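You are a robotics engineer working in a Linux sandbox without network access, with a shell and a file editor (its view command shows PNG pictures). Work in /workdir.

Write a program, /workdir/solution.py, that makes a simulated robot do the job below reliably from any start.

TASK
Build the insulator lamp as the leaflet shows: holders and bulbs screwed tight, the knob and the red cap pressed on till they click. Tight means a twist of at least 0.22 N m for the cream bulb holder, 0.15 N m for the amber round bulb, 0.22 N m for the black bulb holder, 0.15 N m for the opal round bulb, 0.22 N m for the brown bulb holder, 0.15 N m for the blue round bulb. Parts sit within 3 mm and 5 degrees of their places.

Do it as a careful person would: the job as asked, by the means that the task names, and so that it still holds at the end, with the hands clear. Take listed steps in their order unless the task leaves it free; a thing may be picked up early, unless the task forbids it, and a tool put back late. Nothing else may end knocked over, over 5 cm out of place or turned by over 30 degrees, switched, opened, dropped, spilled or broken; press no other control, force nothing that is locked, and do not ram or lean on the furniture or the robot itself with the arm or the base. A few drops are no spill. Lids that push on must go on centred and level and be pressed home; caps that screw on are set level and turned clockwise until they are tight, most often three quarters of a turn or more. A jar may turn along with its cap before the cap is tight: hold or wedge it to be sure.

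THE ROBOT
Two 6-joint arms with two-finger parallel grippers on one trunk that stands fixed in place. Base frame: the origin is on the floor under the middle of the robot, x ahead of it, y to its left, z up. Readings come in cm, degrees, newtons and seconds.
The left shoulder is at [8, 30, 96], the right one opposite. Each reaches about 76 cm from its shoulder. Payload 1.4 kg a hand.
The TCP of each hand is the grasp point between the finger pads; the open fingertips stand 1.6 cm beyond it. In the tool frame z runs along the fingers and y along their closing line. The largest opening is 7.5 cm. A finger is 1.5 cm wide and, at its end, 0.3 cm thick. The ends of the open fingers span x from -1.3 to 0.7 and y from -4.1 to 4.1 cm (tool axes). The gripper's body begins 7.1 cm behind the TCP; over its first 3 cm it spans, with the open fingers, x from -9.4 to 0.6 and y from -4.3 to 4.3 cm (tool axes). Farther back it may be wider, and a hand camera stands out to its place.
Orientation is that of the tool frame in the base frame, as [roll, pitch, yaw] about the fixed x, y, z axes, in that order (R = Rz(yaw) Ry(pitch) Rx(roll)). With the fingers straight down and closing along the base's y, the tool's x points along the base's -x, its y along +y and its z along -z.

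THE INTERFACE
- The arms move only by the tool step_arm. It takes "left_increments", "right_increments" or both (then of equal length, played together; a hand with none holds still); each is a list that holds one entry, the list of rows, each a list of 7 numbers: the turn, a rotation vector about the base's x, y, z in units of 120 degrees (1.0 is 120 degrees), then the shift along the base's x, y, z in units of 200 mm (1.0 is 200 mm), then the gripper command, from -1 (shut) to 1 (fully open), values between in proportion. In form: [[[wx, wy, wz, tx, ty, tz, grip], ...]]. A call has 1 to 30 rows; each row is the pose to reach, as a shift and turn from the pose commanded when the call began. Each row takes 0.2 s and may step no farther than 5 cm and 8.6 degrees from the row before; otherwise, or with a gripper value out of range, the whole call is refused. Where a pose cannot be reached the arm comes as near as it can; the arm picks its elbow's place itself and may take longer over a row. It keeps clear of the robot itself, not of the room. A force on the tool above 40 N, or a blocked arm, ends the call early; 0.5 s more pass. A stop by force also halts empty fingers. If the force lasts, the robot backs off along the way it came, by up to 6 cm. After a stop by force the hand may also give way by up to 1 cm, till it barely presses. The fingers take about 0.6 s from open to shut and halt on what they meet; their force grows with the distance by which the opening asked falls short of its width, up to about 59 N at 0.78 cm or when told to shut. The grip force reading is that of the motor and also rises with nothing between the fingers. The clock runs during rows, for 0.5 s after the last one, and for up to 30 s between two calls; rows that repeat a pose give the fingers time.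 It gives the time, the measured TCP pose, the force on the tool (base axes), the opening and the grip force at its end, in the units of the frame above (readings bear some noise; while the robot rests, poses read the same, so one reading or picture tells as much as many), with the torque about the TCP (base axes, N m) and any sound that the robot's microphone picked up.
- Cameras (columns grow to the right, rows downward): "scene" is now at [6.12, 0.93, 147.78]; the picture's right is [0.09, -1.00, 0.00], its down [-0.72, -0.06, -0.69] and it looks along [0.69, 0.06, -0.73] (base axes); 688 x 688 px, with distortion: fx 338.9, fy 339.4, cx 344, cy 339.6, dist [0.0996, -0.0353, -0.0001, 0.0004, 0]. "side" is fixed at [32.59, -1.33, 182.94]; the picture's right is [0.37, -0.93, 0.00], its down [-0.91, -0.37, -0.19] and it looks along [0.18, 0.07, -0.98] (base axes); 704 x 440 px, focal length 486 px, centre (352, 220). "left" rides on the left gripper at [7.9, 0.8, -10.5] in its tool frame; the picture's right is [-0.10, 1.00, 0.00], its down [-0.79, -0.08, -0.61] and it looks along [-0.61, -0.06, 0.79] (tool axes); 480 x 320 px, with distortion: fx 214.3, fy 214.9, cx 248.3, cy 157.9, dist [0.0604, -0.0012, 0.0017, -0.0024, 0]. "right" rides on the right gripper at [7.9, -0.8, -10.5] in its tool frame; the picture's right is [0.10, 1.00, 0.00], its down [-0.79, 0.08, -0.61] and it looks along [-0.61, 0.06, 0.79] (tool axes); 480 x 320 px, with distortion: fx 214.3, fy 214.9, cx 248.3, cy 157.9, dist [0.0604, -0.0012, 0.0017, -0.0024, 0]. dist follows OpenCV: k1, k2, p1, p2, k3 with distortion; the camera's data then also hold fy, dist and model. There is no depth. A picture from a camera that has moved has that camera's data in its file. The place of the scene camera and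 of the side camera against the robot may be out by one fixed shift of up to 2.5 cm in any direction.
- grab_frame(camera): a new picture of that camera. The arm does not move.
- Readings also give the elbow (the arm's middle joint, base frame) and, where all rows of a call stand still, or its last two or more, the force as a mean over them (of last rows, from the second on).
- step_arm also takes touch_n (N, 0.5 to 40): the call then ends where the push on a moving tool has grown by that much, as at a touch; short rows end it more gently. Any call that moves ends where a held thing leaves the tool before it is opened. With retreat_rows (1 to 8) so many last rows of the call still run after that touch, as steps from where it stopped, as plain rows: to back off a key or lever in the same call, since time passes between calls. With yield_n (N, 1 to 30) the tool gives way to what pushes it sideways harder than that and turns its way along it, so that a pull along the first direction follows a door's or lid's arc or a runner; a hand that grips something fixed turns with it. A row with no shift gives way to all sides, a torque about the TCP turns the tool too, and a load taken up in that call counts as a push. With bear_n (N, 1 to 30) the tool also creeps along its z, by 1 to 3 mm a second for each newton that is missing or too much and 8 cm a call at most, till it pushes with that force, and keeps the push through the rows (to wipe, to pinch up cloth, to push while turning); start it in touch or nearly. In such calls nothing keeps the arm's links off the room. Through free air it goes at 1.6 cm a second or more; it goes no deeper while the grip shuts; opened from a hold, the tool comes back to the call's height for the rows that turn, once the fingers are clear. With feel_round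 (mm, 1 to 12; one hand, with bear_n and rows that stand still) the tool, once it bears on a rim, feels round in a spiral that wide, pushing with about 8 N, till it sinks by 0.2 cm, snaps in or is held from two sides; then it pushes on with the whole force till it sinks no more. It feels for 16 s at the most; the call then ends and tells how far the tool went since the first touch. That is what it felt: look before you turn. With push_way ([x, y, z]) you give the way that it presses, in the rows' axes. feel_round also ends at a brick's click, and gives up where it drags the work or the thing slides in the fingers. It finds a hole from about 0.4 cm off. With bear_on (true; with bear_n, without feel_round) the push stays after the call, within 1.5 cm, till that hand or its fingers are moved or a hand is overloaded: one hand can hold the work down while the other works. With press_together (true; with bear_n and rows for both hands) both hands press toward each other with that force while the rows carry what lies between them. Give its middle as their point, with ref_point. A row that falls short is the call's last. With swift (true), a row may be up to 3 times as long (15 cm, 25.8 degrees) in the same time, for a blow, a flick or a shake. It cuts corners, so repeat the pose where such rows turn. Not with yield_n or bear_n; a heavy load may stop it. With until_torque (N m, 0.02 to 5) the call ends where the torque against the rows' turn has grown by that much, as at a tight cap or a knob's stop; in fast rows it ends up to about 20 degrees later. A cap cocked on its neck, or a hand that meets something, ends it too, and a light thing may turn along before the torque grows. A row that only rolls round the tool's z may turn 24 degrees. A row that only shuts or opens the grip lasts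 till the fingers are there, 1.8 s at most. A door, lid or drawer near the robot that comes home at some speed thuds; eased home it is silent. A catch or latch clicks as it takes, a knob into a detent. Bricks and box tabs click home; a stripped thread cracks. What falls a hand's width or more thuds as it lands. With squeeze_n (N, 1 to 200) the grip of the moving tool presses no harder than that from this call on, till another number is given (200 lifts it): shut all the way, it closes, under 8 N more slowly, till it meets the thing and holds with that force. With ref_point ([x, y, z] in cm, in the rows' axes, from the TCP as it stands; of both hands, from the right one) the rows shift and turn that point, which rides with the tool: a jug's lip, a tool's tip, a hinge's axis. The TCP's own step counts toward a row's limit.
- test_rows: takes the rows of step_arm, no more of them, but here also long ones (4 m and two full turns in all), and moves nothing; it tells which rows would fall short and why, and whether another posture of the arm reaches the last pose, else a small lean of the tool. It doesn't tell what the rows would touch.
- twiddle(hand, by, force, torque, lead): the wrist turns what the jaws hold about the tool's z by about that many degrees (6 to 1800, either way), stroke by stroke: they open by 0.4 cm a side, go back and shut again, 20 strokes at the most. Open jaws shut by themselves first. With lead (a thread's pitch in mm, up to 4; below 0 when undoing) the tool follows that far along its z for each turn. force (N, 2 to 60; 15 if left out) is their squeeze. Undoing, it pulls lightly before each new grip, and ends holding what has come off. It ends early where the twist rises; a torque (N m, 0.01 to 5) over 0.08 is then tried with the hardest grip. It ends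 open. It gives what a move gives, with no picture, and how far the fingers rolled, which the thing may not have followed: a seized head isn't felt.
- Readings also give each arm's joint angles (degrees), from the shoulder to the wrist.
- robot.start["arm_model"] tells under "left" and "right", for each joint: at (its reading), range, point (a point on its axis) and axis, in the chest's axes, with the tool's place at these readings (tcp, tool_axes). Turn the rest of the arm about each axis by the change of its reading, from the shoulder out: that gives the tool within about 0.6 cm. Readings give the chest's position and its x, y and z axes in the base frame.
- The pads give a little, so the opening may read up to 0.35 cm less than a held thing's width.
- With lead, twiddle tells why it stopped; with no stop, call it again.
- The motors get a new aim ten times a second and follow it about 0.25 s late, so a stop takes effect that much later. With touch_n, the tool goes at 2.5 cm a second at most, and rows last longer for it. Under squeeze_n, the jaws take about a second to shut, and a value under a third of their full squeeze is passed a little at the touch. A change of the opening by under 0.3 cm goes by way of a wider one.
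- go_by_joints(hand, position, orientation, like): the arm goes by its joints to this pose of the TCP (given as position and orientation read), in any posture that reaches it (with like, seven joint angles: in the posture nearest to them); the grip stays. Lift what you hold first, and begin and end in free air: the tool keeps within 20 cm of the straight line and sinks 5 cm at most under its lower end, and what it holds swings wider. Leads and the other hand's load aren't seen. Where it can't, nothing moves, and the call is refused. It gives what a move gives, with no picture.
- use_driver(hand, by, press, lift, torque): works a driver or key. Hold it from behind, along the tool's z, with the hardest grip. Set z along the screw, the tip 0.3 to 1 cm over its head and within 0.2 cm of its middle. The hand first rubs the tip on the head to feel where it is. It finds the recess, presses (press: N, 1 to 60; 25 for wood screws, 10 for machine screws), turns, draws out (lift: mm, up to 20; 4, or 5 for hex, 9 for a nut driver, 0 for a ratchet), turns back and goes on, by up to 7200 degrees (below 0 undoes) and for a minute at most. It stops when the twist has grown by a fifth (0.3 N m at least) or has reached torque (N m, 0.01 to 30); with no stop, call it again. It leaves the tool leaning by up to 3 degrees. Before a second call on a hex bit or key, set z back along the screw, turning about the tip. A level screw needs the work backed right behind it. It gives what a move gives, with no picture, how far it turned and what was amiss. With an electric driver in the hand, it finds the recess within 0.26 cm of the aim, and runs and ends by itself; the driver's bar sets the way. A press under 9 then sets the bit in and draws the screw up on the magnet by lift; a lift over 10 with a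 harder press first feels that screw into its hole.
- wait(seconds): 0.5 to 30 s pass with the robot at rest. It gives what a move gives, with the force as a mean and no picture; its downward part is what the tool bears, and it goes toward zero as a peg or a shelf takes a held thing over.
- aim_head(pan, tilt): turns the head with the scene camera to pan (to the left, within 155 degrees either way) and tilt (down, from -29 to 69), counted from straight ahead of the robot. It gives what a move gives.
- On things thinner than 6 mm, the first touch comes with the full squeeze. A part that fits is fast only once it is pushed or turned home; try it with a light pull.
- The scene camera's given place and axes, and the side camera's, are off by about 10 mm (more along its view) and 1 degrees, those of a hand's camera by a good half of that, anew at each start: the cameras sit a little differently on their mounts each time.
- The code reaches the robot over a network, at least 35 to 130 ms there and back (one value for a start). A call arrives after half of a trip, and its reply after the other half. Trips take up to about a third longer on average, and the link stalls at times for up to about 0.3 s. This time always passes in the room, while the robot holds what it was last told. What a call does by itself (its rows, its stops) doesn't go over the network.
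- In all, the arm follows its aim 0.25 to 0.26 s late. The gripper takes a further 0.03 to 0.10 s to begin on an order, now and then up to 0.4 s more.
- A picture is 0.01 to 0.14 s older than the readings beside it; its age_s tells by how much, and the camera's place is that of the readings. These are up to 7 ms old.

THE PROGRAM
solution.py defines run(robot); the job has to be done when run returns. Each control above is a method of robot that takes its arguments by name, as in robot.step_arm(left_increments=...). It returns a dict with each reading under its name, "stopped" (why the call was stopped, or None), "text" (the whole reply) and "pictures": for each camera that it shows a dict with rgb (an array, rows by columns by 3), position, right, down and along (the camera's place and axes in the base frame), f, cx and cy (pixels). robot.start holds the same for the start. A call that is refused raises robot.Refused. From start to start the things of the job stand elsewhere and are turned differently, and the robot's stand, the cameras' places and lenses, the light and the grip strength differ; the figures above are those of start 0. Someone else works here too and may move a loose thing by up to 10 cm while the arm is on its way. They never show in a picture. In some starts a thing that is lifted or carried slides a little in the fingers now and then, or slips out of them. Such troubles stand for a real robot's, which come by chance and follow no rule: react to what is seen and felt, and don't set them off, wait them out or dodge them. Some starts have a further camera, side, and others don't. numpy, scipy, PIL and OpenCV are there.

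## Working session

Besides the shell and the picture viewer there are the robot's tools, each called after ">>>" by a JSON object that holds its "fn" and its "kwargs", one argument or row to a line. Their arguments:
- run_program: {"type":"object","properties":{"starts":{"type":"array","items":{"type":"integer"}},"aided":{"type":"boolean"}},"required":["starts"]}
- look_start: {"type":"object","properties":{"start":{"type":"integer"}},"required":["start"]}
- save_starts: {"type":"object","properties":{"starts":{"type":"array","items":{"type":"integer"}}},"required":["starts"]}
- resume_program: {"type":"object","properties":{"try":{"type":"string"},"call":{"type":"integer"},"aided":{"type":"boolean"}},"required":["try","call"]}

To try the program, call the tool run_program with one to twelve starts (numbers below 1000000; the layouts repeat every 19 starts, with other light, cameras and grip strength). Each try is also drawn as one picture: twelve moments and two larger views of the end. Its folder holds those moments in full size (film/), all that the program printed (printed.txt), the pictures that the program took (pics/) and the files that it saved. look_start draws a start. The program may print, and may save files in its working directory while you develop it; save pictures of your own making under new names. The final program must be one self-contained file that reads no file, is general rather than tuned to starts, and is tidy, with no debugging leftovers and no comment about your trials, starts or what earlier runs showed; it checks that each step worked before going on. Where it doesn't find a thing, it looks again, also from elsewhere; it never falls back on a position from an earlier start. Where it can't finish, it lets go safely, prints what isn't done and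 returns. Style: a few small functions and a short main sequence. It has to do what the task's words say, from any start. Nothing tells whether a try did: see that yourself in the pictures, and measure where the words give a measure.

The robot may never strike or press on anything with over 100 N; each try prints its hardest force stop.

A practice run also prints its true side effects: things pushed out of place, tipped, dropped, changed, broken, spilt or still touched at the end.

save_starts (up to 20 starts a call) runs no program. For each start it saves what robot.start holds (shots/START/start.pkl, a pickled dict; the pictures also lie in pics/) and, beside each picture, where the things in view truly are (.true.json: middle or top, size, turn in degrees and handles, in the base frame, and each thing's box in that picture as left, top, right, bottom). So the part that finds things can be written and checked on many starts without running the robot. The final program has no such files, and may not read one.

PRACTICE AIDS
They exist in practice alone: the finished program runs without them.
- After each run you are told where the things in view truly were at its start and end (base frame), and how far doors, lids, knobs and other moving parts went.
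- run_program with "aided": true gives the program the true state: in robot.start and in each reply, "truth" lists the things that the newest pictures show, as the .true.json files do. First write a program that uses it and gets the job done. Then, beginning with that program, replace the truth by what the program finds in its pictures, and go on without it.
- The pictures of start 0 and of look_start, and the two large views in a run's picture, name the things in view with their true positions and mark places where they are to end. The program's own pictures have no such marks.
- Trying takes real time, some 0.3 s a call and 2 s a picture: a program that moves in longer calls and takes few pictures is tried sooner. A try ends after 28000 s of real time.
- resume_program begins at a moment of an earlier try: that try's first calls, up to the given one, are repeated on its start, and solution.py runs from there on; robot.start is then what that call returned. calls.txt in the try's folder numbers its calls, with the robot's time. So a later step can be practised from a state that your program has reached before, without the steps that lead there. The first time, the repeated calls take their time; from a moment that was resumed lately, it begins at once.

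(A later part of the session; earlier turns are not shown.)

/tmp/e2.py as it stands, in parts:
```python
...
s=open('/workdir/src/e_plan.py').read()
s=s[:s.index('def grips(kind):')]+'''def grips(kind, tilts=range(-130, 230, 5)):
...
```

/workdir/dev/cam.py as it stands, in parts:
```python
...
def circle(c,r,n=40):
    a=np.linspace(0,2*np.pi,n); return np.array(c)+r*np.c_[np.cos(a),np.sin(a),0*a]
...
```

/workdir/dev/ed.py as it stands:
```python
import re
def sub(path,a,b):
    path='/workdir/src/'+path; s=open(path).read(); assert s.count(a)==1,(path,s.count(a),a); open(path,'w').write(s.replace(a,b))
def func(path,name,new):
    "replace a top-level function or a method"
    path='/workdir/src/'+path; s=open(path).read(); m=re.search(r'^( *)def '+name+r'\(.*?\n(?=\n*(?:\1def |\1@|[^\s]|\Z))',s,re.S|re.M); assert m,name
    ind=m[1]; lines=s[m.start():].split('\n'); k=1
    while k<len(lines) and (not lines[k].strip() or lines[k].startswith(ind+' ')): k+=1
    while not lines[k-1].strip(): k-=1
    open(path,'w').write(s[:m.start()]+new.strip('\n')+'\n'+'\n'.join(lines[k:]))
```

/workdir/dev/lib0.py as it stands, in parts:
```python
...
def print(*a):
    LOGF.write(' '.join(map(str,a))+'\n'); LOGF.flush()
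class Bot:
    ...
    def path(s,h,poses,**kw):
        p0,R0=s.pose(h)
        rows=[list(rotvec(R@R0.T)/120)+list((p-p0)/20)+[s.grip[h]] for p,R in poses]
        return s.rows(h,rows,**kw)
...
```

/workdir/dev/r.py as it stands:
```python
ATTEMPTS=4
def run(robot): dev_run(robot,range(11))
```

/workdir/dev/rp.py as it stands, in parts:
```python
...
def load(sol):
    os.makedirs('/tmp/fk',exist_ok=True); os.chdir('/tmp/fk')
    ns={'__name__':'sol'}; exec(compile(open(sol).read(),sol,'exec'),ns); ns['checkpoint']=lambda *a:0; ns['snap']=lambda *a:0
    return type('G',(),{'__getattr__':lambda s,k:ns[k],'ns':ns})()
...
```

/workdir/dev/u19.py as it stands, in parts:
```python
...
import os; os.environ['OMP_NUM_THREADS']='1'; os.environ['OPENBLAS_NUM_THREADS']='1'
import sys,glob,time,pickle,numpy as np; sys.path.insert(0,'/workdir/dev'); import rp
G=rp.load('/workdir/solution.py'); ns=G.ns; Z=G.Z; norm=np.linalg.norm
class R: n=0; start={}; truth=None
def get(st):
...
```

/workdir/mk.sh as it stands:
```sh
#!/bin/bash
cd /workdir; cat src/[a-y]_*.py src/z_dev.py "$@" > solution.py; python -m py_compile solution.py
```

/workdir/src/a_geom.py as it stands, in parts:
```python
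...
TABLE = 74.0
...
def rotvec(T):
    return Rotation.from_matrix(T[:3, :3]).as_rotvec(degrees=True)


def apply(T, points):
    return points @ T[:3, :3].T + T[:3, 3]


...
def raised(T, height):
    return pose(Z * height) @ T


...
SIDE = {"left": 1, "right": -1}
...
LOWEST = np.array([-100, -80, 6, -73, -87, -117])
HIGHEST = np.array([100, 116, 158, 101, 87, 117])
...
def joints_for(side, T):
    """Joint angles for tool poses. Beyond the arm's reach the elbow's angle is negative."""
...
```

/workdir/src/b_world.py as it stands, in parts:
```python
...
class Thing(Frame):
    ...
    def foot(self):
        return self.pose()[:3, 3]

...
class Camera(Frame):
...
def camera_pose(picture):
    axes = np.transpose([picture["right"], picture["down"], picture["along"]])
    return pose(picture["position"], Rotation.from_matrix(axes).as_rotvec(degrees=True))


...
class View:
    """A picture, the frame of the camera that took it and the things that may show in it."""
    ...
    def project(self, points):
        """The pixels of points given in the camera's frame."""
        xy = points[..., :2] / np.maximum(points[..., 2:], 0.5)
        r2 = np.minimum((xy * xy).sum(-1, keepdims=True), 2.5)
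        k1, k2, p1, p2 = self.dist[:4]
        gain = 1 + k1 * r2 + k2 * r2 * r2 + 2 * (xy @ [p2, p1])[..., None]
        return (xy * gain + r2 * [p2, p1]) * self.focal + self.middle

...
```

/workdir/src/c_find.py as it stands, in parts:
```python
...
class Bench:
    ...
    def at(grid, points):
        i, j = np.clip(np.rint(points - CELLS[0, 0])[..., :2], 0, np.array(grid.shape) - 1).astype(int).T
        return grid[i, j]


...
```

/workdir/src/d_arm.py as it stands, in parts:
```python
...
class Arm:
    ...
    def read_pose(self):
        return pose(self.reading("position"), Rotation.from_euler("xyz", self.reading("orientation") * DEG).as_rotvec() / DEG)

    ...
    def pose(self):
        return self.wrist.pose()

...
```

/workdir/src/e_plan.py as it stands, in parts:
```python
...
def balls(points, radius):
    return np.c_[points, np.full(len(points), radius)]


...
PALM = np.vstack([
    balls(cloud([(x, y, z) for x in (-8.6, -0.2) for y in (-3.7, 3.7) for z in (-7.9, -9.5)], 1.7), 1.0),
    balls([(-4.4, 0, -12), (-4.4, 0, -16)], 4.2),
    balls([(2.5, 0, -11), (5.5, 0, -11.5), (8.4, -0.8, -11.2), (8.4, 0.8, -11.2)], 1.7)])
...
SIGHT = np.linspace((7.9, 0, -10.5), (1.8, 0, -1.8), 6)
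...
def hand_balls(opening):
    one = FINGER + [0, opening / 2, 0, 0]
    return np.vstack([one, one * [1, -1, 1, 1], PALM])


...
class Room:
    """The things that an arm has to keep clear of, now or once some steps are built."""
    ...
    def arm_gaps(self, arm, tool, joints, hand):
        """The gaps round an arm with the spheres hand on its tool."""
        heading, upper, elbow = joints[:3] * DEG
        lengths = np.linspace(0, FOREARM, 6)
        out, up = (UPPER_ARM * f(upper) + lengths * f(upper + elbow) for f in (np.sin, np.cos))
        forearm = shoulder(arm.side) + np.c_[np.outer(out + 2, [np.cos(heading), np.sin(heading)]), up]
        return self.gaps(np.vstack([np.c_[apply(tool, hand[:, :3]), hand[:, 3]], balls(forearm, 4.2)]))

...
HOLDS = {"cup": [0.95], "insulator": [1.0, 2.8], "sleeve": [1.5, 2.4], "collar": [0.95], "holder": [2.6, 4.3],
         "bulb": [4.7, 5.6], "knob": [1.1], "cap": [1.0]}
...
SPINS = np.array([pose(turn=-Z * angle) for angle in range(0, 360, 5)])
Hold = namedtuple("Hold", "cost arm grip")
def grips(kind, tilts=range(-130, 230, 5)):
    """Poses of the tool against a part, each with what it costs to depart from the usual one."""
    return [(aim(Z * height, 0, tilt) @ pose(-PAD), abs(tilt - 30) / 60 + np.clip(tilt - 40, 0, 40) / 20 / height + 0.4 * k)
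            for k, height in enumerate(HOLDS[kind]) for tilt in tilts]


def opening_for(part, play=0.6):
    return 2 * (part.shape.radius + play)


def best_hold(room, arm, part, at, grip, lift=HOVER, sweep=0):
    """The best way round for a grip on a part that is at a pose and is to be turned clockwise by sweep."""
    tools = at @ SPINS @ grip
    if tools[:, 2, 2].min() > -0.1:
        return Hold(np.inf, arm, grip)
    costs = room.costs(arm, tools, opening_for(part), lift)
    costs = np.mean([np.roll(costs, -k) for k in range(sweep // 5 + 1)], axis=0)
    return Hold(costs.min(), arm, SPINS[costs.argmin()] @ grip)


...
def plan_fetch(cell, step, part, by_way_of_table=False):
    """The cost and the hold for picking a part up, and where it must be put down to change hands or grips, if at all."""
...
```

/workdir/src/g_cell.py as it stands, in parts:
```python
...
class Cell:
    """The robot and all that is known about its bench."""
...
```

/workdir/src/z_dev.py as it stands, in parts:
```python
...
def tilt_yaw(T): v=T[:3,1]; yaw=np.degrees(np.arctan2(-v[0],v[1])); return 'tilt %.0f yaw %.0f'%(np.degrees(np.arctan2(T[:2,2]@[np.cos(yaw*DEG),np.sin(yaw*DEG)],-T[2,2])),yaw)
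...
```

```bash
cd /workdir && pkill -f u19; cat > /tmp/e3.py <<'E'
import sys; sys.path.insert(0,'/workdir/dev')
from ed import *
func('e_plan.py','costs','''
    def costs(self, arm, tools, opening, lift, only_least=False):
        """How awkward it is to come down to each of these poses; infinite if it is out of reach or touches something."""
        joints = arm.wrist.joints_for(np.array([tools, raised(tools, lift)]))
        spare, slant = np.minimum(joints - LOWEST, HIGHEST - joints).min(axis=(0, 2)), abs(tools[:, 2, 1])
        strain = 3 * np.exp(-np.maximum(spare, 0) / 6) + norm(joints[0, :, 4:], axis=1) / 200 + 2 * slant
        for T in arm.shunned:
            strain += 3 * np.exp(-np.square(norm((tools - T)[:, :3] @ [0, 0, -12, 1], axis=1) / 6))
        costs, hand = np.full(len(tools), np.inf), hand_balls(opening)
        for k in sorted(np.nonzero((spare > 1) & (slant < 0.5))[0], key=strain.__getitem__):
            if only_least and strain[k] > costs.min() - 0.05:
                break
            gaps = self.arm_gaps(arm, raised(tools[k], 0.5), joints[0, k], hand)
            if gaps.min() > 0.3:
                blind = self.gaps(balls(apply(raised(tools[k], lift - 4), SIGHT), 0.4)).min() < 0
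                costs[k] = strain[k] + 4 * np.exp(-np.square(gaps / 0.9)).sum() + 2 * blind
        return costs
''')
sub('e_plan.py','''    if tools[:, 2, 2].min() > -0.1:
        return Hold(np.inf, arm, grip)
    costs = room.costs(arm, tools, opening_for(part), lift)
''','''    if tools[:, 2, 2].min() > -0.1 or (apply(tools, PALM[:, :3].T[None].swapaxes(1, 2))[..., 2]).min() < 0:
        return Hold(np.inf, arm, grip)
    costs = room.costs(arm, tools, opening_for(part), lift, only_least=not sweep)
''')
sub('e_plan.py',''' or (apply(tools, PALM[:, :3].T[None].swapaxes(1, 2))[..., 2]).min() < 0:''',''' or (tools[:, 2, :3] @ PALM[:, :3].T + tools[:, 2, 3:] - PALM[:, 3]).min(1).max() < TABLE - 0.2:''')
E
python /tmp/e3.py && ./mk.sh dev/r.py && cat > /tmp/t.py <<'E'
import sys; sys.path.insert(0,'/workdir/dev')
from u19 import *
for st,name in ((31,'steel collar'),(32,'black holder')):
    cell=get(st); part=[p for p in cell.parts if p.name==name][0]; print(st,name,part.foot(),'base',cell.base.foot(),G.rotvec(cell.base.pose()),'to_back',cell.bench.at(cell.bench.to_back,part.foot()[None]))
    for p in cell.parts:
        if p is not part and norm(p.foot()-part.foot())<14: print('   near',p.name,p.foot())
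    room=G.Room(cell,part); out=[]
    for arm in cell.arms:
        for (grip,ex) in G.grips(part.kind,range(-40,81,5)):
            tools=part.pose()@G.SPINS@grip; j=arm.wrist.joints_for(np.array([tools,G.raised(tools,6)])); spare=np.minimum(j-G.LOWEST,G.HIGHEST-j).min(axis=(0,2))
            for k in np.nonzero(spare>1)[0]:
                g=room.arm_gaps(arm,G.raised(tools[k],.5),j[0,k],G.hand_balls(G.opening_for(part))); out.append((round(g.min(),2),arm.side,G.tilt_yaw(tools[k]),round(spare[k],1),g.argmin()-len(g),np.sort(g)[:3]))
    out.sort(key=lambda e:-e[0]); print(*out[:8],sep='\n')
    t=time.time(); print(G.plan_fetch(cell,[s for s in G.STEPS if s.name==name][0],part)[0],time.time()-t)
E
python /tmp/t.py
```

```text
31 steel collar [63.81  2.35 74.  ] base [53.64  5.07 74.  ] [ 0.    0.   -1.23] to_back [7.2]
(np.float64(-0.35), 'right', 'tilt 40 yaw 30', np.float64(8.8), np.int64(-30), array([-0.35, -0.03,  0.94]))
(np.float64(-0.35), 'right', 'tilt 40 yaw 25', np.float64(8.1), np.int64(-30), array([-0.35,  0.43,  0.47]))
(np.float64(-0.56), 'right', 'tilt 55 yaw 75', np.float64(11.5), np.int64(-30), array([-0.56,  0.03,  1.75]))
(np.float64(-0.58), 'right', 'tilt 40 yaw 20', np.float64(5.3), np.int64(-23), array([-0.58, -0.35, -0.27]))
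(np.float64(-1.03), 'right', 'tilt 40 yaw 35', np.float64(7.7), np.int64(-27), array([-1.03, -0.35,  0.94]))
(np.float64(-1.06), 'right', 'tilt 50 yaw 70', np.float64(7.0), np.int64(-30), array([-1.06,  0.93,  1.14]))
(np.float64(-1.25), 'right', 'tilt 60 yaw 80', np.float64(9.3), np.int64(-2), array([-1.25, -0.29,  0.7 ]))
(np.float64(-1.25), 'right', 'tilt 60 yaw 75', np.float64(24.8), np.int64(-2), array([-1.25, -0.59,  1.58]))
inf 0.40517354011535645
32 black holder [72.89 -0.71 74.  ] base [58.16  5.15 74.  ] [ 0.    0.   -0.17] to_back [8.79]
(np.float64(-1.66), 'right', 'tilt 75 yaw 50', np.float64(12.8), np.int64(-2), array([-1.66, -1.09,  2.31]))
(np.float64(-1.69), 'right', 'tilt 70 yaw 45', np.float64(12.4), np.int64(-30), array([-1.69, -0.43,  1.96]))
(np.float64(-1.95), 'right', 'tilt 75 yaw 45', np.float64(20.8), np.int64(-30), array([-1.95, -1.66,  1.8 ]))
(np.float64(-2.13), 'right', 'tilt 70 yaw 45', np.float64(9.7), np.int64(-2), array([-2.13, -1.69,  1.96]))
(np.float64(-2.48), 'right', 'tilt 65 yaw 40', np.float64(4.3), np.int64(-30), array([-2.48,  0.62,  0.82]))
(np.float64(-2.65), 'right', 'tilt 70 yaw 40', np.float64(17.0), np.int64(-30), array([-2.65, -2.13,  0.79]))
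(np.float64(-2.65), 'right', 'tilt 70 yaw 40', np.float64(19.0), np.int64(-30), array([-2.65, -0.43,  0.79]))
(np.float64(-2.86), 'right', 'tilt 80 yaw 55', np.float64(6.4), np.int64(-2), array([-2.86, -0.55,  2.96]))
inf 0.5612103939056396
```

```bash
cd /workdir && ls runs/013_start22 | grep -v "^v\|^ck" ; ls runs/013_start22/film; python - <<'E'
import cv2,glob,numpy as np
fs=sorted(glob.glob('runs/013_start22/film/*')); print([cv2.imread(f).shape for f in fs[:2]])
a=cv2.imread('start0/pics/000_scene.png'); 
ims=[cv2.imread(f) for f in fs]
h=ims[0].shape[0]
cv2.imwrite('/tmp/a.jpg',np.hstack([cv2.resize(i,None,fx=600/i.shape[1],fy=600/i.shape[1]) for i in (ims[3],ims[6])]))
E
```

```text
calls.txt
dbg.txt
end.jpg
film
film.png
pics
printed.txt
solution.py
trace.pkl
00_0s.png
01_53s.png
02_103s.png
03_161s.png
04_251s.png
05_390s.png
06_627s.png
07_779s.png
08_967s.png
09_1199s.png
10_1484s.png
11_1674s.png
[(400, 640, 3), (400, 640, 3)]
```

View /tmp/a.jpg

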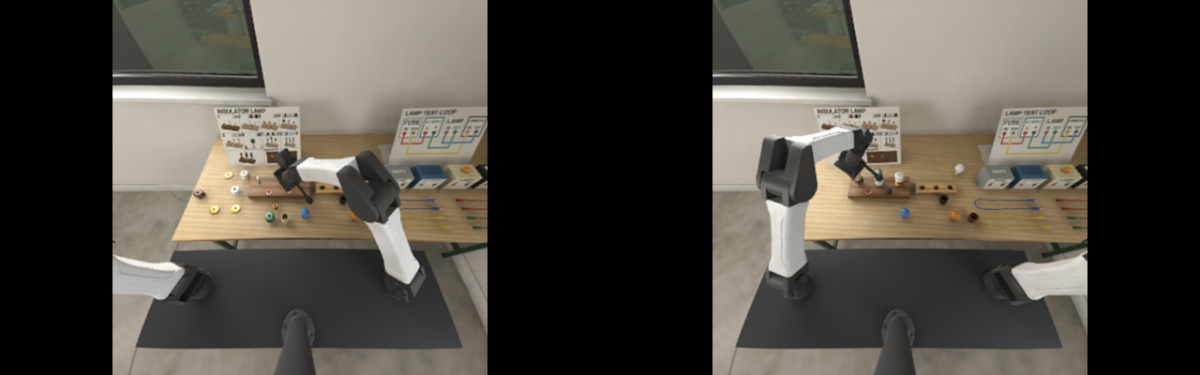

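```bash
cd /workdir && cat > /tmp/t.py <<'E'
import sys; sys.path.insert(0,'/workdir/dev')
from u19 import *
import cv2
ims=[]
for st in (30,33,36):
    S=pickle.load(open(f'/workdir/runs/014_start{st}/start.pkl','rb')); r=R(); r.start=S; cell=G.Cell(r); p=S['pictures']['scene']
    v=G.View(p,G.Camera(cell.belief,G.camera_pose(p)),[])
    for arm in cell.arms[:1]:
        P=G.apply(np.linalg.inv(v.camera.pose())@arm.read_pose(),np.array([(7.9,.8*G.SIDE[arm.side],-10.5),(8.4,0,-11.2)])); uv=v.project(P); s=6
        u0,v0=(uv[1]-[35,50]).astype(int); u0=max(u0,0); im=cv2.resize(p['rgb'][v0:v0+80,u0:u0+70,::-1],None,fx=s,fy=s,interpolation=cv2.INTER_CUBIC); im=np.uint8(255*(im/255.)**.6)
        for (a,b),rad,d in zip(uv,(.3,2.2),P[:,2]): cv2.circle(im,(int((a-u0)*s),int((b-v0)*s)),int(rad*p['f']/d*s),(255,0,255),1)
        ims.append(im)
cv2.imwrite('/tmp/a.jpg',np.hstack(ims))
E
python /tmp/t.py
```

```text
(no output)
```

View /tmp/a.jpg

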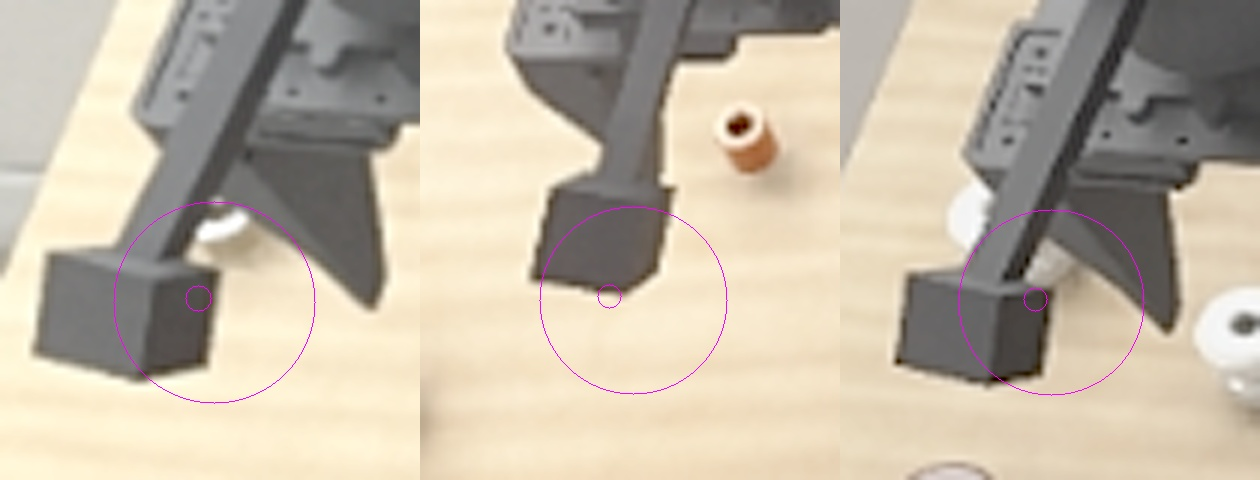

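>>> {"fn": "save_starts", "kwargs": {
  "starts": [51,70,89,108,127,50,69,88,107,57,76,95,43,62,81,44,63,82]
}}

```text
shots/51: start.pkl, pics/000_scene.true.json, pics/000_right.true.json, pics/000_left.true.json, pics/000_side.true.json
shots/70: start.pkl, pics/000_scene.true.json, pics/000_right.true.json, pics/000_left.true.json, pics/000_side.true.json
shots/89: start.pkl, pics/000_scene.true.json, pics/000_right.true.json, pics/000_left.true.json, pics/000_side.true.json
shots/108: start.pkl, pics/000_scene.true.json, pics/000_right.true.json, pics/000_left.true.json, pics/000_side.true.json
shots/127: start.pkl, pics/000_scene.true.json, pics/000_right.true.json, pics/000_left.true.json, pics/000_side.true.json
shots/50: start.pkl, pics/000_scene.true.json, pics/000_right.true.json, pics/000_left.true.json, pics/000_side.true.json
shots/69: start.pkl, pics/000_scene.true.json, pics/000_right.true.json, pics/000_left.true.json, pics/000_side.true.json
shots/88: start.pkl, pics/000_scene.true.json, pics/000_right.true.json, pics/000_left.true.json, pics/000_side.true.json
shots/107: start.pkl, pics/000_scene.true.json, pics/000_right.true.json, pics/000_left.true.json, pics/000_side.true.json
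shots/57: start.pkl, pics/000_scene.true.json, pics/000_right.true.json, pics/000_left.true.json, pics/000_side.true.json
shots/76: start.pkl, pics/000_scene.true.json, pics/000_right.true.json, pics/000_left.true.json, pics/000_side.true.json
shots/95: start.pkl, pics/000_scene.true.json, pics/000_right.true.json, pics/000_left.true.json, pics/000_side.true.json
shots/43: start.pkl, pics/000_scene.true.json, pics/000_right.true.json, pics/000_left.true.json, pics/000_side.true.json
shots/62: start.pkl, pics/000_scene.true.json, pics/000_right.true.json, pics/000_left.true.json, pics/000_side.true.json
shots/81: start.pkl, pics/000_scene.true.json, pics/000_right.true.json, pics/000_left.true.json, pics/000_side.true.json
shots/44: start.pkl, pics/000_scene.true.json, pics/000_right.true.json, pics/000_left.true.json, pics/000_side.true.json
shots/63: start.pkl, pics/000_scene.true.json, pics/000_right.true.json, pics/000_left.true.json, pics/000_side.true.json
shots/82: start.pkl, pics/000_scene.true.json, pics/000_right.true.json, pics/000_left.true.json, pics/000_side.true.json
```

```bash
cd /workdir && python - <<'E'
import pickle,glob,json,numpy as np,collections
D=collections.defaultdict(list)
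for d in sorted(glob.glob('shots/*'),key=lambda d:int(d.split('/')[1])):
    st=int(d.split('/')[1])
    if st%19 not in (13,12,0,5,6): continue
    T={}
    for f in glob.glob(d+'/pics/*.true.json'):
        j=json.load(open(f)); j=j if isinstance(j,list) else next(v for v in j.values() if isinstance(v,list))
        for t in j: T[t['name'],tuple(t['centre'])]=t
    b=[t for t in T.values() if 'base' in t['name']]
    r=lambda t:min(np.hypot(t['centre'][0]-6,t['centre'][1]-s) for s in(30,-30))
    far=sorted(T.values(),key=r)[::-1][:2]
    D[st%19].append(f"{st}: base {b and (b[0]['centre'][:2],b[0]['yaw'])} "+' '.join(f"{t['name']} {t['centre'][:2]} r{r(t):.1f}" for t in far))
for k,v in D.items(): print(k); print(*['   '+x for x in v],sep='\n')
E
```

```text
0
   0: base ([63.0, 10.0], -90.0) blue round bulb [75.2, -10.2] r72.0 brass cup [69.5, 43.8] r65.0
   57: base ([63.0, 10.0], -90.0) blue round bulb [75.2, -10.2] r72.0 brass cup [69.5, 43.8] r65.0
   76: base ([63.0, 10.0], -90.0) blue round bulb [75.2, -10.2] r72.0 brass cup [69.5, 43.8] r65.0
   95: base ([63.0, 10.0], -90.0) blue round bulb [75.2, -10.2] r72.0 brass cup [69.5, 43.8] r65.0
5
   5: base ([57.0, 1.1], -91.0) brown bulb holder [76.1, -15.7] r71.5 cream bulb holder [75.6, -28.2] r69.6
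   43: base ([57.0, 1.1], -91.0) brown bulb holder [76.1, -15.8] r71.5 cream bulb holder [75.6, -28.2] r69.6
   62: base ([57.0, 1.1], -91.0) brown bulb holder [76.1, -15.7] r71.5 cream bulb holder [75.6, -28.2] r69.6
   81: base ([57.0, 1.1], -91.0) brown bulb holder [76.1, -15.7] r71.5 cream bulb holder [75.6, -28.2] r69.6
6
   6: base ([67.6, 10.9], -105.0) white insulator [74.7, 46.5] r70.7 oak lamp base [67.6, 10.9] r64.5
   44: base ([67.6, 10.9], -105.0) white insulator [74.7, 46.5] r70.7 oak lamp base [67.6, 10.9] r64.5
   63: base ([67.6, 10.9], -105.0) white insulator [74.7, 46.5] r70.7 oak lamp base [67.6, 10.9] r64.5
   82: base ([67.6, 10.9], -105.0) white insulator [74.7, 46.5] r70.7 oak lamp base [67.6, 10.9] r64.5
12
   12: base ([53.4, 4.8], -91.0) steel collar [63.5, 2.2] r63.9 blue round bulb [66.9, -12.9] r63.3
   50: base ([53.4, 4.8], -91.0) steel collar [63.5, 2.2] r63.9 blue round bulb [66.9, -12.9] r63.3
   69: base ([53.4, 4.8], -91.0) steel collar [63.5, 2.2] r63.9 blue round bulb [66.9, -12.9] r63.3
   88: base ([53.4, 4.8], -91.0) steel collar [63.5, 2.1] r63.9 blue round bulb [66.9, -12.9] r63.3
   107: base ([53.4, 4.8], -91.0) steel collar [63.5, 2.2] r63.9 blue round bulb [66.9, -12.9] r63.3
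13
   13: base ([58.0, 5.0], -90.0) black bulb holder [72.6, -0.8] r72.7 opal round bulb [73.8, -17.1] r69.0
   51: base ([58.0, 5.0], -90.0) black bulb holder [72.6, -0.8] r72.7 opal round bulb [73.8, -17.1] r69.0
   70: base ([58.0, 5.0], -90.0) black bulb holder [72.6, -0.8] r72.7 opal round bulb [73.8, -17.1] r69.0
   89: base ([58.0, 5.0], -90.0) black bulb holder [72.6, -0.8] r72.7 opal round bulb [73.8, -17.1] r69.0
   108: base ([58.0, 5.0], -90.0) black bulb holder [72.6, -0.8] r72.7 opal round bulb [73.8, -17.1] r69.0
   127: base ([58.0, 5.0], -90.0) black bulb holder [72.6, -0.8] r72.7 opal round bulb [73.8, -17.1] r69.0
```

```bash
cd /workdir && (python dev/u19.py 23 24 25 26 27 28 > /tmp/p1.txt 2>&1 &) ; timeout 560 python dev/u19.py 34 35 36 37 38 > /tmp/p2.txt 2>&1; sleep 20; cat /tmp/p1.txt /tmp/p2.txt
```

```text
23 4 [47. 12.] cap L15:1.5=3.5 | kno L25:1.1=1.5 | cup L15:1.1=1.0 | cup L50:1.8=1.6 | cup L35:1.6=1.5 | ins L30:0.0=0.0 | ins L30:0.1=0.1 | sle L30:0.2=0.9 | col L20:1.2=1.5 | ins L30:0.2=0.0 | ins L30:0.0=0.0 | hol L20:0.1=0.1(L30,150,2.1) | hol R40:0.4=0.2(L40,140,2.4) | hol R35:0.1=0.1(R40,130,2.6) | bul R60:0.1=1.3(L30,140,2.3) | bul L30:0.1=0.2(L40,120,2.6) | bul R30:0.1=0.2(R50,130,2.8) 71s
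brown holder: no hand can fetch the brown holder
24 5 [57.  1.] cap R30:1.6=3.7 | kno L30:0.9=1.5 | cup L30:1.3=1.2 | cup R50:1.4=1.4 | cup L50:1.4=1.3 | ins L30:0.0=0.0 | ins L45:0.2=0.1 | sle R30:0.2=0.9 | col L40:1.4=1.7 | ins L50:0.2=0.1 | ins L40:0.0=0.1 | hol R60:1.4=0.1(L40,110,2.9) | hol R40:0.0=0.3(R60,100,3.5) | FAILED brown holder | bul R55:0.4=0.4(L50,120,3.1) | bul R50:0.1=0.1(R70,110,3.4) | bul R35:0.0=0.2(R60,110,3.2) 65s
25 6 [68. 11.] cap L30:1.1=3.9 | kno L45:1.8=1.6 | cup L45:1.4=1.6 | cup L50:1.4=1.8 | cup L50:1.6=1.6 | ins L50:0.1=0.0 | ins L50:0.0=0.1 | sle L50:0.3=1.3 | col L50:1.5=1.8 | ins L55:0.3=0.0 | ins L50:0.0=0.1 | hol R0:0.1>[42. -4.] | hol L50:0.2=0.2(L70,90,4.0) | hol L50:0.0=0.5(L80,110,3.4) | hol L55:0.2=0.1(R70,80,4.3) | bul L55:0.0=0.2(L80,80,4.1) | bul L60:0.0=0.1(L80,110,3.4) | bul L60:0.0=0.2(R80,90,3.9) 32s
26 7 [51. -6.] sle L40:5.7[62.  1.]>[32. -8.] | cap R15:1.4=3.3 | kno R30:0.9=1.5 | cup L30:1.3=1.2 | cup R50:1.4=1.4 | cup R35:1.3=1.6 | ins L30:0.0=0.0 | ins L40:0.0=0.1 | sle R30:0.3=0.9 | col R30:1.3=1.6 | ins L50:0.0=0.1 | ins R30:0.0=0.0 | hol R35:0.1=0.1(L40,120,2.7) | hol R30:0.0=0.1(R40,120,2.8) | hol R30:0.0=0.1(R30,140,2.5) | bul R40:0.0=0.2(L40,110,3.0) | bul R40:0.0=0.1(R50,120,3.0) | bul R40:0.0=0.1(R30,120,2.9) 67s
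27 8 [58. 15.] ins L40:7.0[69. 17.]>[36.  0.] | cap L10:1.0=3.4 | kno L30:0.9=1.5 | cup L30:1.3=1.2 | cup L50:1.4=1.6 | cup L50:1.7=1.4 | ins L30:0.0=0.0 | ins L30:0.0=0.2 | sle L35:0.2=0.8 | col L30:1.3=1.6 | ins L40:0.0=0.0 | ins L30:0.0=0.1 | hol L35:0.1=0.1(L40,130,2.6) | hol L35:0.0=0.1(L50,120,2.9) | hol L40:0.0=0.1(R80,120,3.6) | bul R50:0.0>[ 58. -22.] | bul L65:0.1=0.1(L40,120,2.8) | bul R70:1.6=0.2(L50,110,3.1) | bul L45:0.0=0.3(R80,110,3.5) 55s
34 15 [57.  0.] cap R25:1.1=3.7 | kno L30:0.9=1.6 | cup L25:1.2=1.1 | cup R50:1.5=1.5 | cup R35:1.3=1.6 | ins L30:0.0=0.0 | ins L40:0.0=0.1 | sle R30:0.9=0.8 | col R40:1.4=1.7 | ins L55:0.1=0.1 | ins L40:0.0=0.0 | hol L30:0.2=0.1(L40,130,2.4) | hol R40:0.2=0.2(L60,110,3.2) | hol R35:0.0=0.1(R40,100,3.3) | bul R50:0.1=0.4(L40,120,2.6) | bul R50:0.1=0.1(R60,100,3.4) | bul R40:0.0=0.1(R60,100,3.5) 78s
red cap: the red cap is nowhere to be seen
35 16 [53. -1.] FAILED red cap | kno R30:0.9=1.5 | cup L30:1.3=1.2 | cup L50:1.7=1.5 | cup L50:1.8=1.4 | ins L30:0.0=0.0 | ins L40:0.0=0.1 | sle R30:0.2=0.9 | col R35:1.4=1.6 | ins L50:0.0=0.1 | ins L40:0.1=0.0 | hol R40:0.0=0.2(L40,130,2.4) | hol R35:0.2=0.1(R50,110,3.1) | hol R20:0.1=0.4(R30,120,2.7) | bul R45:0.2=0.3(L40,120,2.6) | bul L45:0.0=0.2(R60,120,3.2) | bul R30:0.0=0.2(R40,100,3.2) 49s
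36 17 [51. 13.] cap L0:1.1=3.1 | kno L30:0.9=1.5 | cup L15:1.1=1.0 | cup R50:1.4=1.5 | cup L35:1.8=1.5 | ins L30:0.0=0.0 | ins L30:0.0=0.1 | sle L30:0.3=0.9 | col L25:1.2=1.6 | ins L30:0.1=0.0 | ins L30:0.0=0.0 | hol L40:0.2=0.1(L30,150,2.1) | hol R50:0.0=0.1(L40,130,2.4) | hol L45:0.6=0.2(R50,110,3.1) | bul L35:0.1=0.1(L30,140,2.3) | bul R55:0.1=0.2(L50,130,2.7) | bul R40:0.0=0.2(R60,120,3.1) 63s
37 18 [51.  8.] cap R35:1.3=3.8 | kno L15:0.7=1.5 | cup L30:1.3=1.2 | cup L50:1.5=1.5 | cup L35:1.8=1.5 | ins L30:0.0=0.0 | ins L30:0.0=0.1 | sle L30:0.3=0.9 | col L20:1.3=1.5 | ins L30:0.2=0.0 | ins L30:0.0=0.0 | hol R30:0.0=0.1(R40,130,2.6) | hol L30:0.2=0.1(L40,130,2.4) | hol L30:0.0=0.1(L30,150,2.2) | bul R30:0.1=0.1(R40,120,2.9) | bul R45:0.0=0.2(L50,130,2.7) | bul L45:0.1=0.1(L30,130,2.5) 57s
38 0 [63. 10.] cap L30:1.1=3.7 | kno L30:0.9=1.6 | cup L30:1.4=1.2 | cup L50:1.5=1.5 | cup L45:3.1=2.1 | ins L35:0.0=0.0 | ins L40:0.0=0.2 | sle R50:0.3=0.8 | col L40:1.3=1.7 | ins L50:0.0=0.0 | ins L40:0.0=0.1 | hol L45:0.1=0.1(L50,120,2.8) | hol L40:0.0=0.3(L60,110,3.2) | hol L50:0.0=0.4(R70,90,4.0) | bul R35:0.0>[ 63. -12.] | bul L60:0.4=0.1(L50,110,3.1) | bul L50:0.0=0.1(L70,110,3.3) | bul R60:8.5[ 76. -10.]=0.1(R80,100,3.7) 79s
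```

```bash
cd /workdir && cat > /tmp/t.py <<'E'
import sys; sys.path.insert(0,'/workdir/dev')
from u19 import *
for st,name,hs in ((24,'brown holder',[4.3,4.7]),(31,'steel collar',[.95,1.15]),(32,'black holder',[4.3,4.7]),(38,'blue bulb',[5.6,6])):
    cell=get(st); part=[p for p in cell.parts if p.name==name][0]; print(st,name,part.foot(),'base',cell.base.foot(),'rack',cell.rack.foot(),G.rotvec(cell.rack.pose())[2],'to_back',cell.bench.at(cell.bench.to_back,part.foot()[None]),cell.arms[1].wrist.errors[:6])
    others=[p for p in cell.parts if p is not part]; room=G.Room(cell,*cell.parts); G.HOLDS[part.kind]=hs
    for label,keep in (('camera solid',slice(None)),('no camera',slice(0,-4))):
      out=[]
      for arm in cell.arms:
        for (grip,ex) in G.grips(part.kind,np.arange(25,81,2.5)):
            tools=part.pose()@G.SPINS@grip; j=arm.wrist.joints_for(np.array([tools,G.raised(tools,6)])); spare=np.minimum(j-G.LOWEST,G.HIGHEST-j).min(axis=(0,2))
            for k in np.nonzero(spare>1)[0]:
                hand=G.hand_balls(G.opening_for(part))[keep]
                g=room.arm_gaps(arm,G.raised(tools[k],.5),j[0,k],hand); out.append('%.2f %s %s h%.2f spare %.1f elbow %.1f table %.1f back %.1f'%(g.min(),arm.side,G.tilt_yaw(tools[k]),G.apply(grip,G.PAD)[2],spare[k],j[0,k,2],g[-2],g[-1]))
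      out.sort(key=lambda e:-float(e.split()[0])); print(label,*out[:3],sep='\n   ')
E
python /tmp/t.py; python - <<'E'
import pickle
s=pickle.load(open('/workdir/runs/014_start31/start.pkl','rb'))
print([ (j['range']) for j in s['arm_model']['right']['joints']] if 'joints' in s['arm_model']['right'] else s['arm_model']['right'])
E
```

```text
24 brown holder [ 76.39 -15.65  74.  ] base [57.07  1.2  74.  ] rack [ 57.86 -29.27  74.  ] 0.23738840175782522 to_back [6.99] [-0.15  0.25 -0.4   2.94 -1.68  1.36]
camera solid
   1.86 right tilt 63 yaw 40 h4.70 spare 12.6 elbow 21.2 table 1.9 back 5.4
   1.55 right tilt 63 yaw 35 h4.70 spare 20.7 elbow 28.5 table 1.9 back 5.4
   1.50 right tilt 60 yaw 35 h4.30 spare 12.9 elbow 21.9 table 2.1 back 4.6
no camera
   4.74 right tilt 80 yaw 55 h4.70 spare 11.5 elbow 17.5 table 4.7 back 6.0
   4.74 right tilt 80 yaw 50 h4.70 spare 23.7 elbow 29.7 table 4.7 back 6.0
   4.74 right tilt 80 yaw 45 h4.70 spare 31.5 elbow 37.5 table 4.7 back 5.4
31 steel collar [63.81  2.35 74.  ] base [53.64  5.07 74.  ] rack [ 49.88 -23.75  74.  ] 174.09256153418937 to_back [7.2] [ 0.32 -0.58 -0.3   2.7   2.38  4.14]
camera solid
   -0.15 right tilt 40 yaw 30 h1.15 spare 8.2 elbow 21.9 table 1.1 back 5.3
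   -0.15 right tilt 40 yaw 25 h1.15 spare 7.5 elbow 21.4 table 1.1 back 5.4
   -0.35 right tilt 40 yaw 30 h0.95 spare 8.8 elbow 21.9 table 0.9 back 5.3
no camera
   0.35 right tilt 40 yaw 20 h0.95 spare 5.3 elbow 19.8 table 0.9 back 5.9
   0.35 right tilt 40 yaw 20 h1.15 spare 4.7 elbow 19.8 table 1.1 back 5.9
   0.24 right tilt 43 yaw 20 h0.95 spare 19.3 elbow 29.7 table 0.9 back 6.4
32 black holder [72.89 -0.71 74.  ] base [58.16  5.15 74.  ] rack [ 57.78 -24.37  74.  ] -0.12094675675328209 to_back [8.79] [ 0.27 -0.28 -0.22 -0.87  1.01  1.96]
camera solid
   -0.94 right tilt 72 yaw 50 h4.70 spare 8.4 elbow 14.4 table -0.7 back 7.8
   -1.05 right tilt 72 yaw 50 h4.30 spare 7.6 elbow 13.6 table -1.1 back 7.8
   -1.26 right tilt 75 yaw 50 h4.70 spare 13.5 elbow 19.5 table -1.3 back 7.8
no camera
   2.28 right tilt 72 yaw 50 h4.70 spare 8.4 elbow 14.4 table 4.7 back 7.8
   2.04 right tilt 75 yaw 50 h4.70 spare 13.5 elbow 19.5 table 4.7 back 7.8
   1.96 right tilt 70 yaw 45 h4.30 spare 12.4 elbow 18.4 table 4.3 back 7.0
38 blue bulb [ 75.59 -10.23  74.  ] base [63.21 10.1  74.  ] rack [ 62.74 -19.42  74.  ] -0.13850412857216826 to_back [14.18] [-0.28  0.05 -0.12 -0.64 -0.07  0.83]
camera solid
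   0.80 right tilt 60 yaw 20 h6.00 spare 1.2 elbow 15.2 table 3.8 back 12.4
   0.80 right tilt 60 yaw 15 h6.00 spare 2.7 elbow 16.0 table 3.8 back 11.8
   0.40 right tilt 60 yaw 20 h5.60 spare 2.6 elbow 15.2 table 3.4 back 12.4
no camera
   4.78 right tilt 75 yaw 50 h6.00 spare 6.1 elbow 12.1 table 6.0 back 13.8
   4.78 right tilt 78 yaw 50 h6.00 spare 11.0 elbow 17.0 table 6.0 back 13.8
   4.78 right tilt 80 yaw 50 h6.00 spare 14.0 elbow 20.0 table 6.0 back 13.8
{'at': [44.87, 18.88, 0.0, 78.9, 81.85, 89.6, 44.74], 'range': [[-148.0, 173.0], [-88.0, 118.0], [0.0, 0.0], [2.0, 175.0], [-88.0, 88.0], [2.0, 178.0], [-118.0, 118.0]], 'point': [[6.0, -30.0, -4.09], [7.42, -28.59, 0.0], [7.42, -28.59, 0.0], [13.47, -22.56, 24.98], [31.25, -4.86, 27.61], [34.08, -2.05, 20.24], [31.28, -4.8, 16.68]], 'axis': [[0.0, 0.0, 1.0], [-0.7055, 0.7088, 0.0], [0.0, 0.0, 0.0], [-0.7055, 0.7088, 0.0], [-0.7055, 0.7088, 0.0], [-0.7087, -0.7054, -0.0066], [-0.0003, 0.0096, -1.0]], 'slides': [False, False, False, False, False, False, False], 'tcp': [26.88, -4.68, 3.58], 'tool_axes': [[-1.0, -0.0023, 0.0003], [-0.0023, 1.0, 0.0096], [-0.0003, 0.0096, -1.0]]}
```

```bash
cd /workdir && ls src dev && wc -l src/*.py
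```

```text
dev:
C12left.pkl
C12right.pkl
C17left.pkl
C17right.pkl
C2left.pkl
C2right.pkl
D.pkl
D2.pkl
cam.py
cl.py
core.py
e1.py
e2.py
e3.py
ed.py
fake.py
fit0.py
ins.py
ins2.py
ins3.py
kin.py
l.txt
ld.py
lib0.py
r.py
r.txt
rp.py
t1.py
t2.py
t3.py
t4.py
t5.py
t6.py
t7.py
u1.py
u10.py
u11.py
u12.py
u13.py
u14.py
u15.py
u16.py
u17.py
u18.py
u19.py
u2.py
u3.py
u4.py
u5.py
u6.py
u7.py
u8.py
u9.py
vw.py
x1.py
x2.py
x3.py
x4.py
x5.py
x6.py

src:
a_geom.py
b_world.py
c_find.py
d_arm.py
e_plan.py
g_cell.py
h_hand.py
m_main.py
z_dev.py
  235 src/a_geom.py
  384 src/b_world.py
  172 src/c_find.py
  124 src/d_arm.py
  248 src/e_plan.py
  110 src/g_cell.py
  331 src/h_hand.py
   78 src/m_main.py
   73 src/z_dev.py
 1755 total
```

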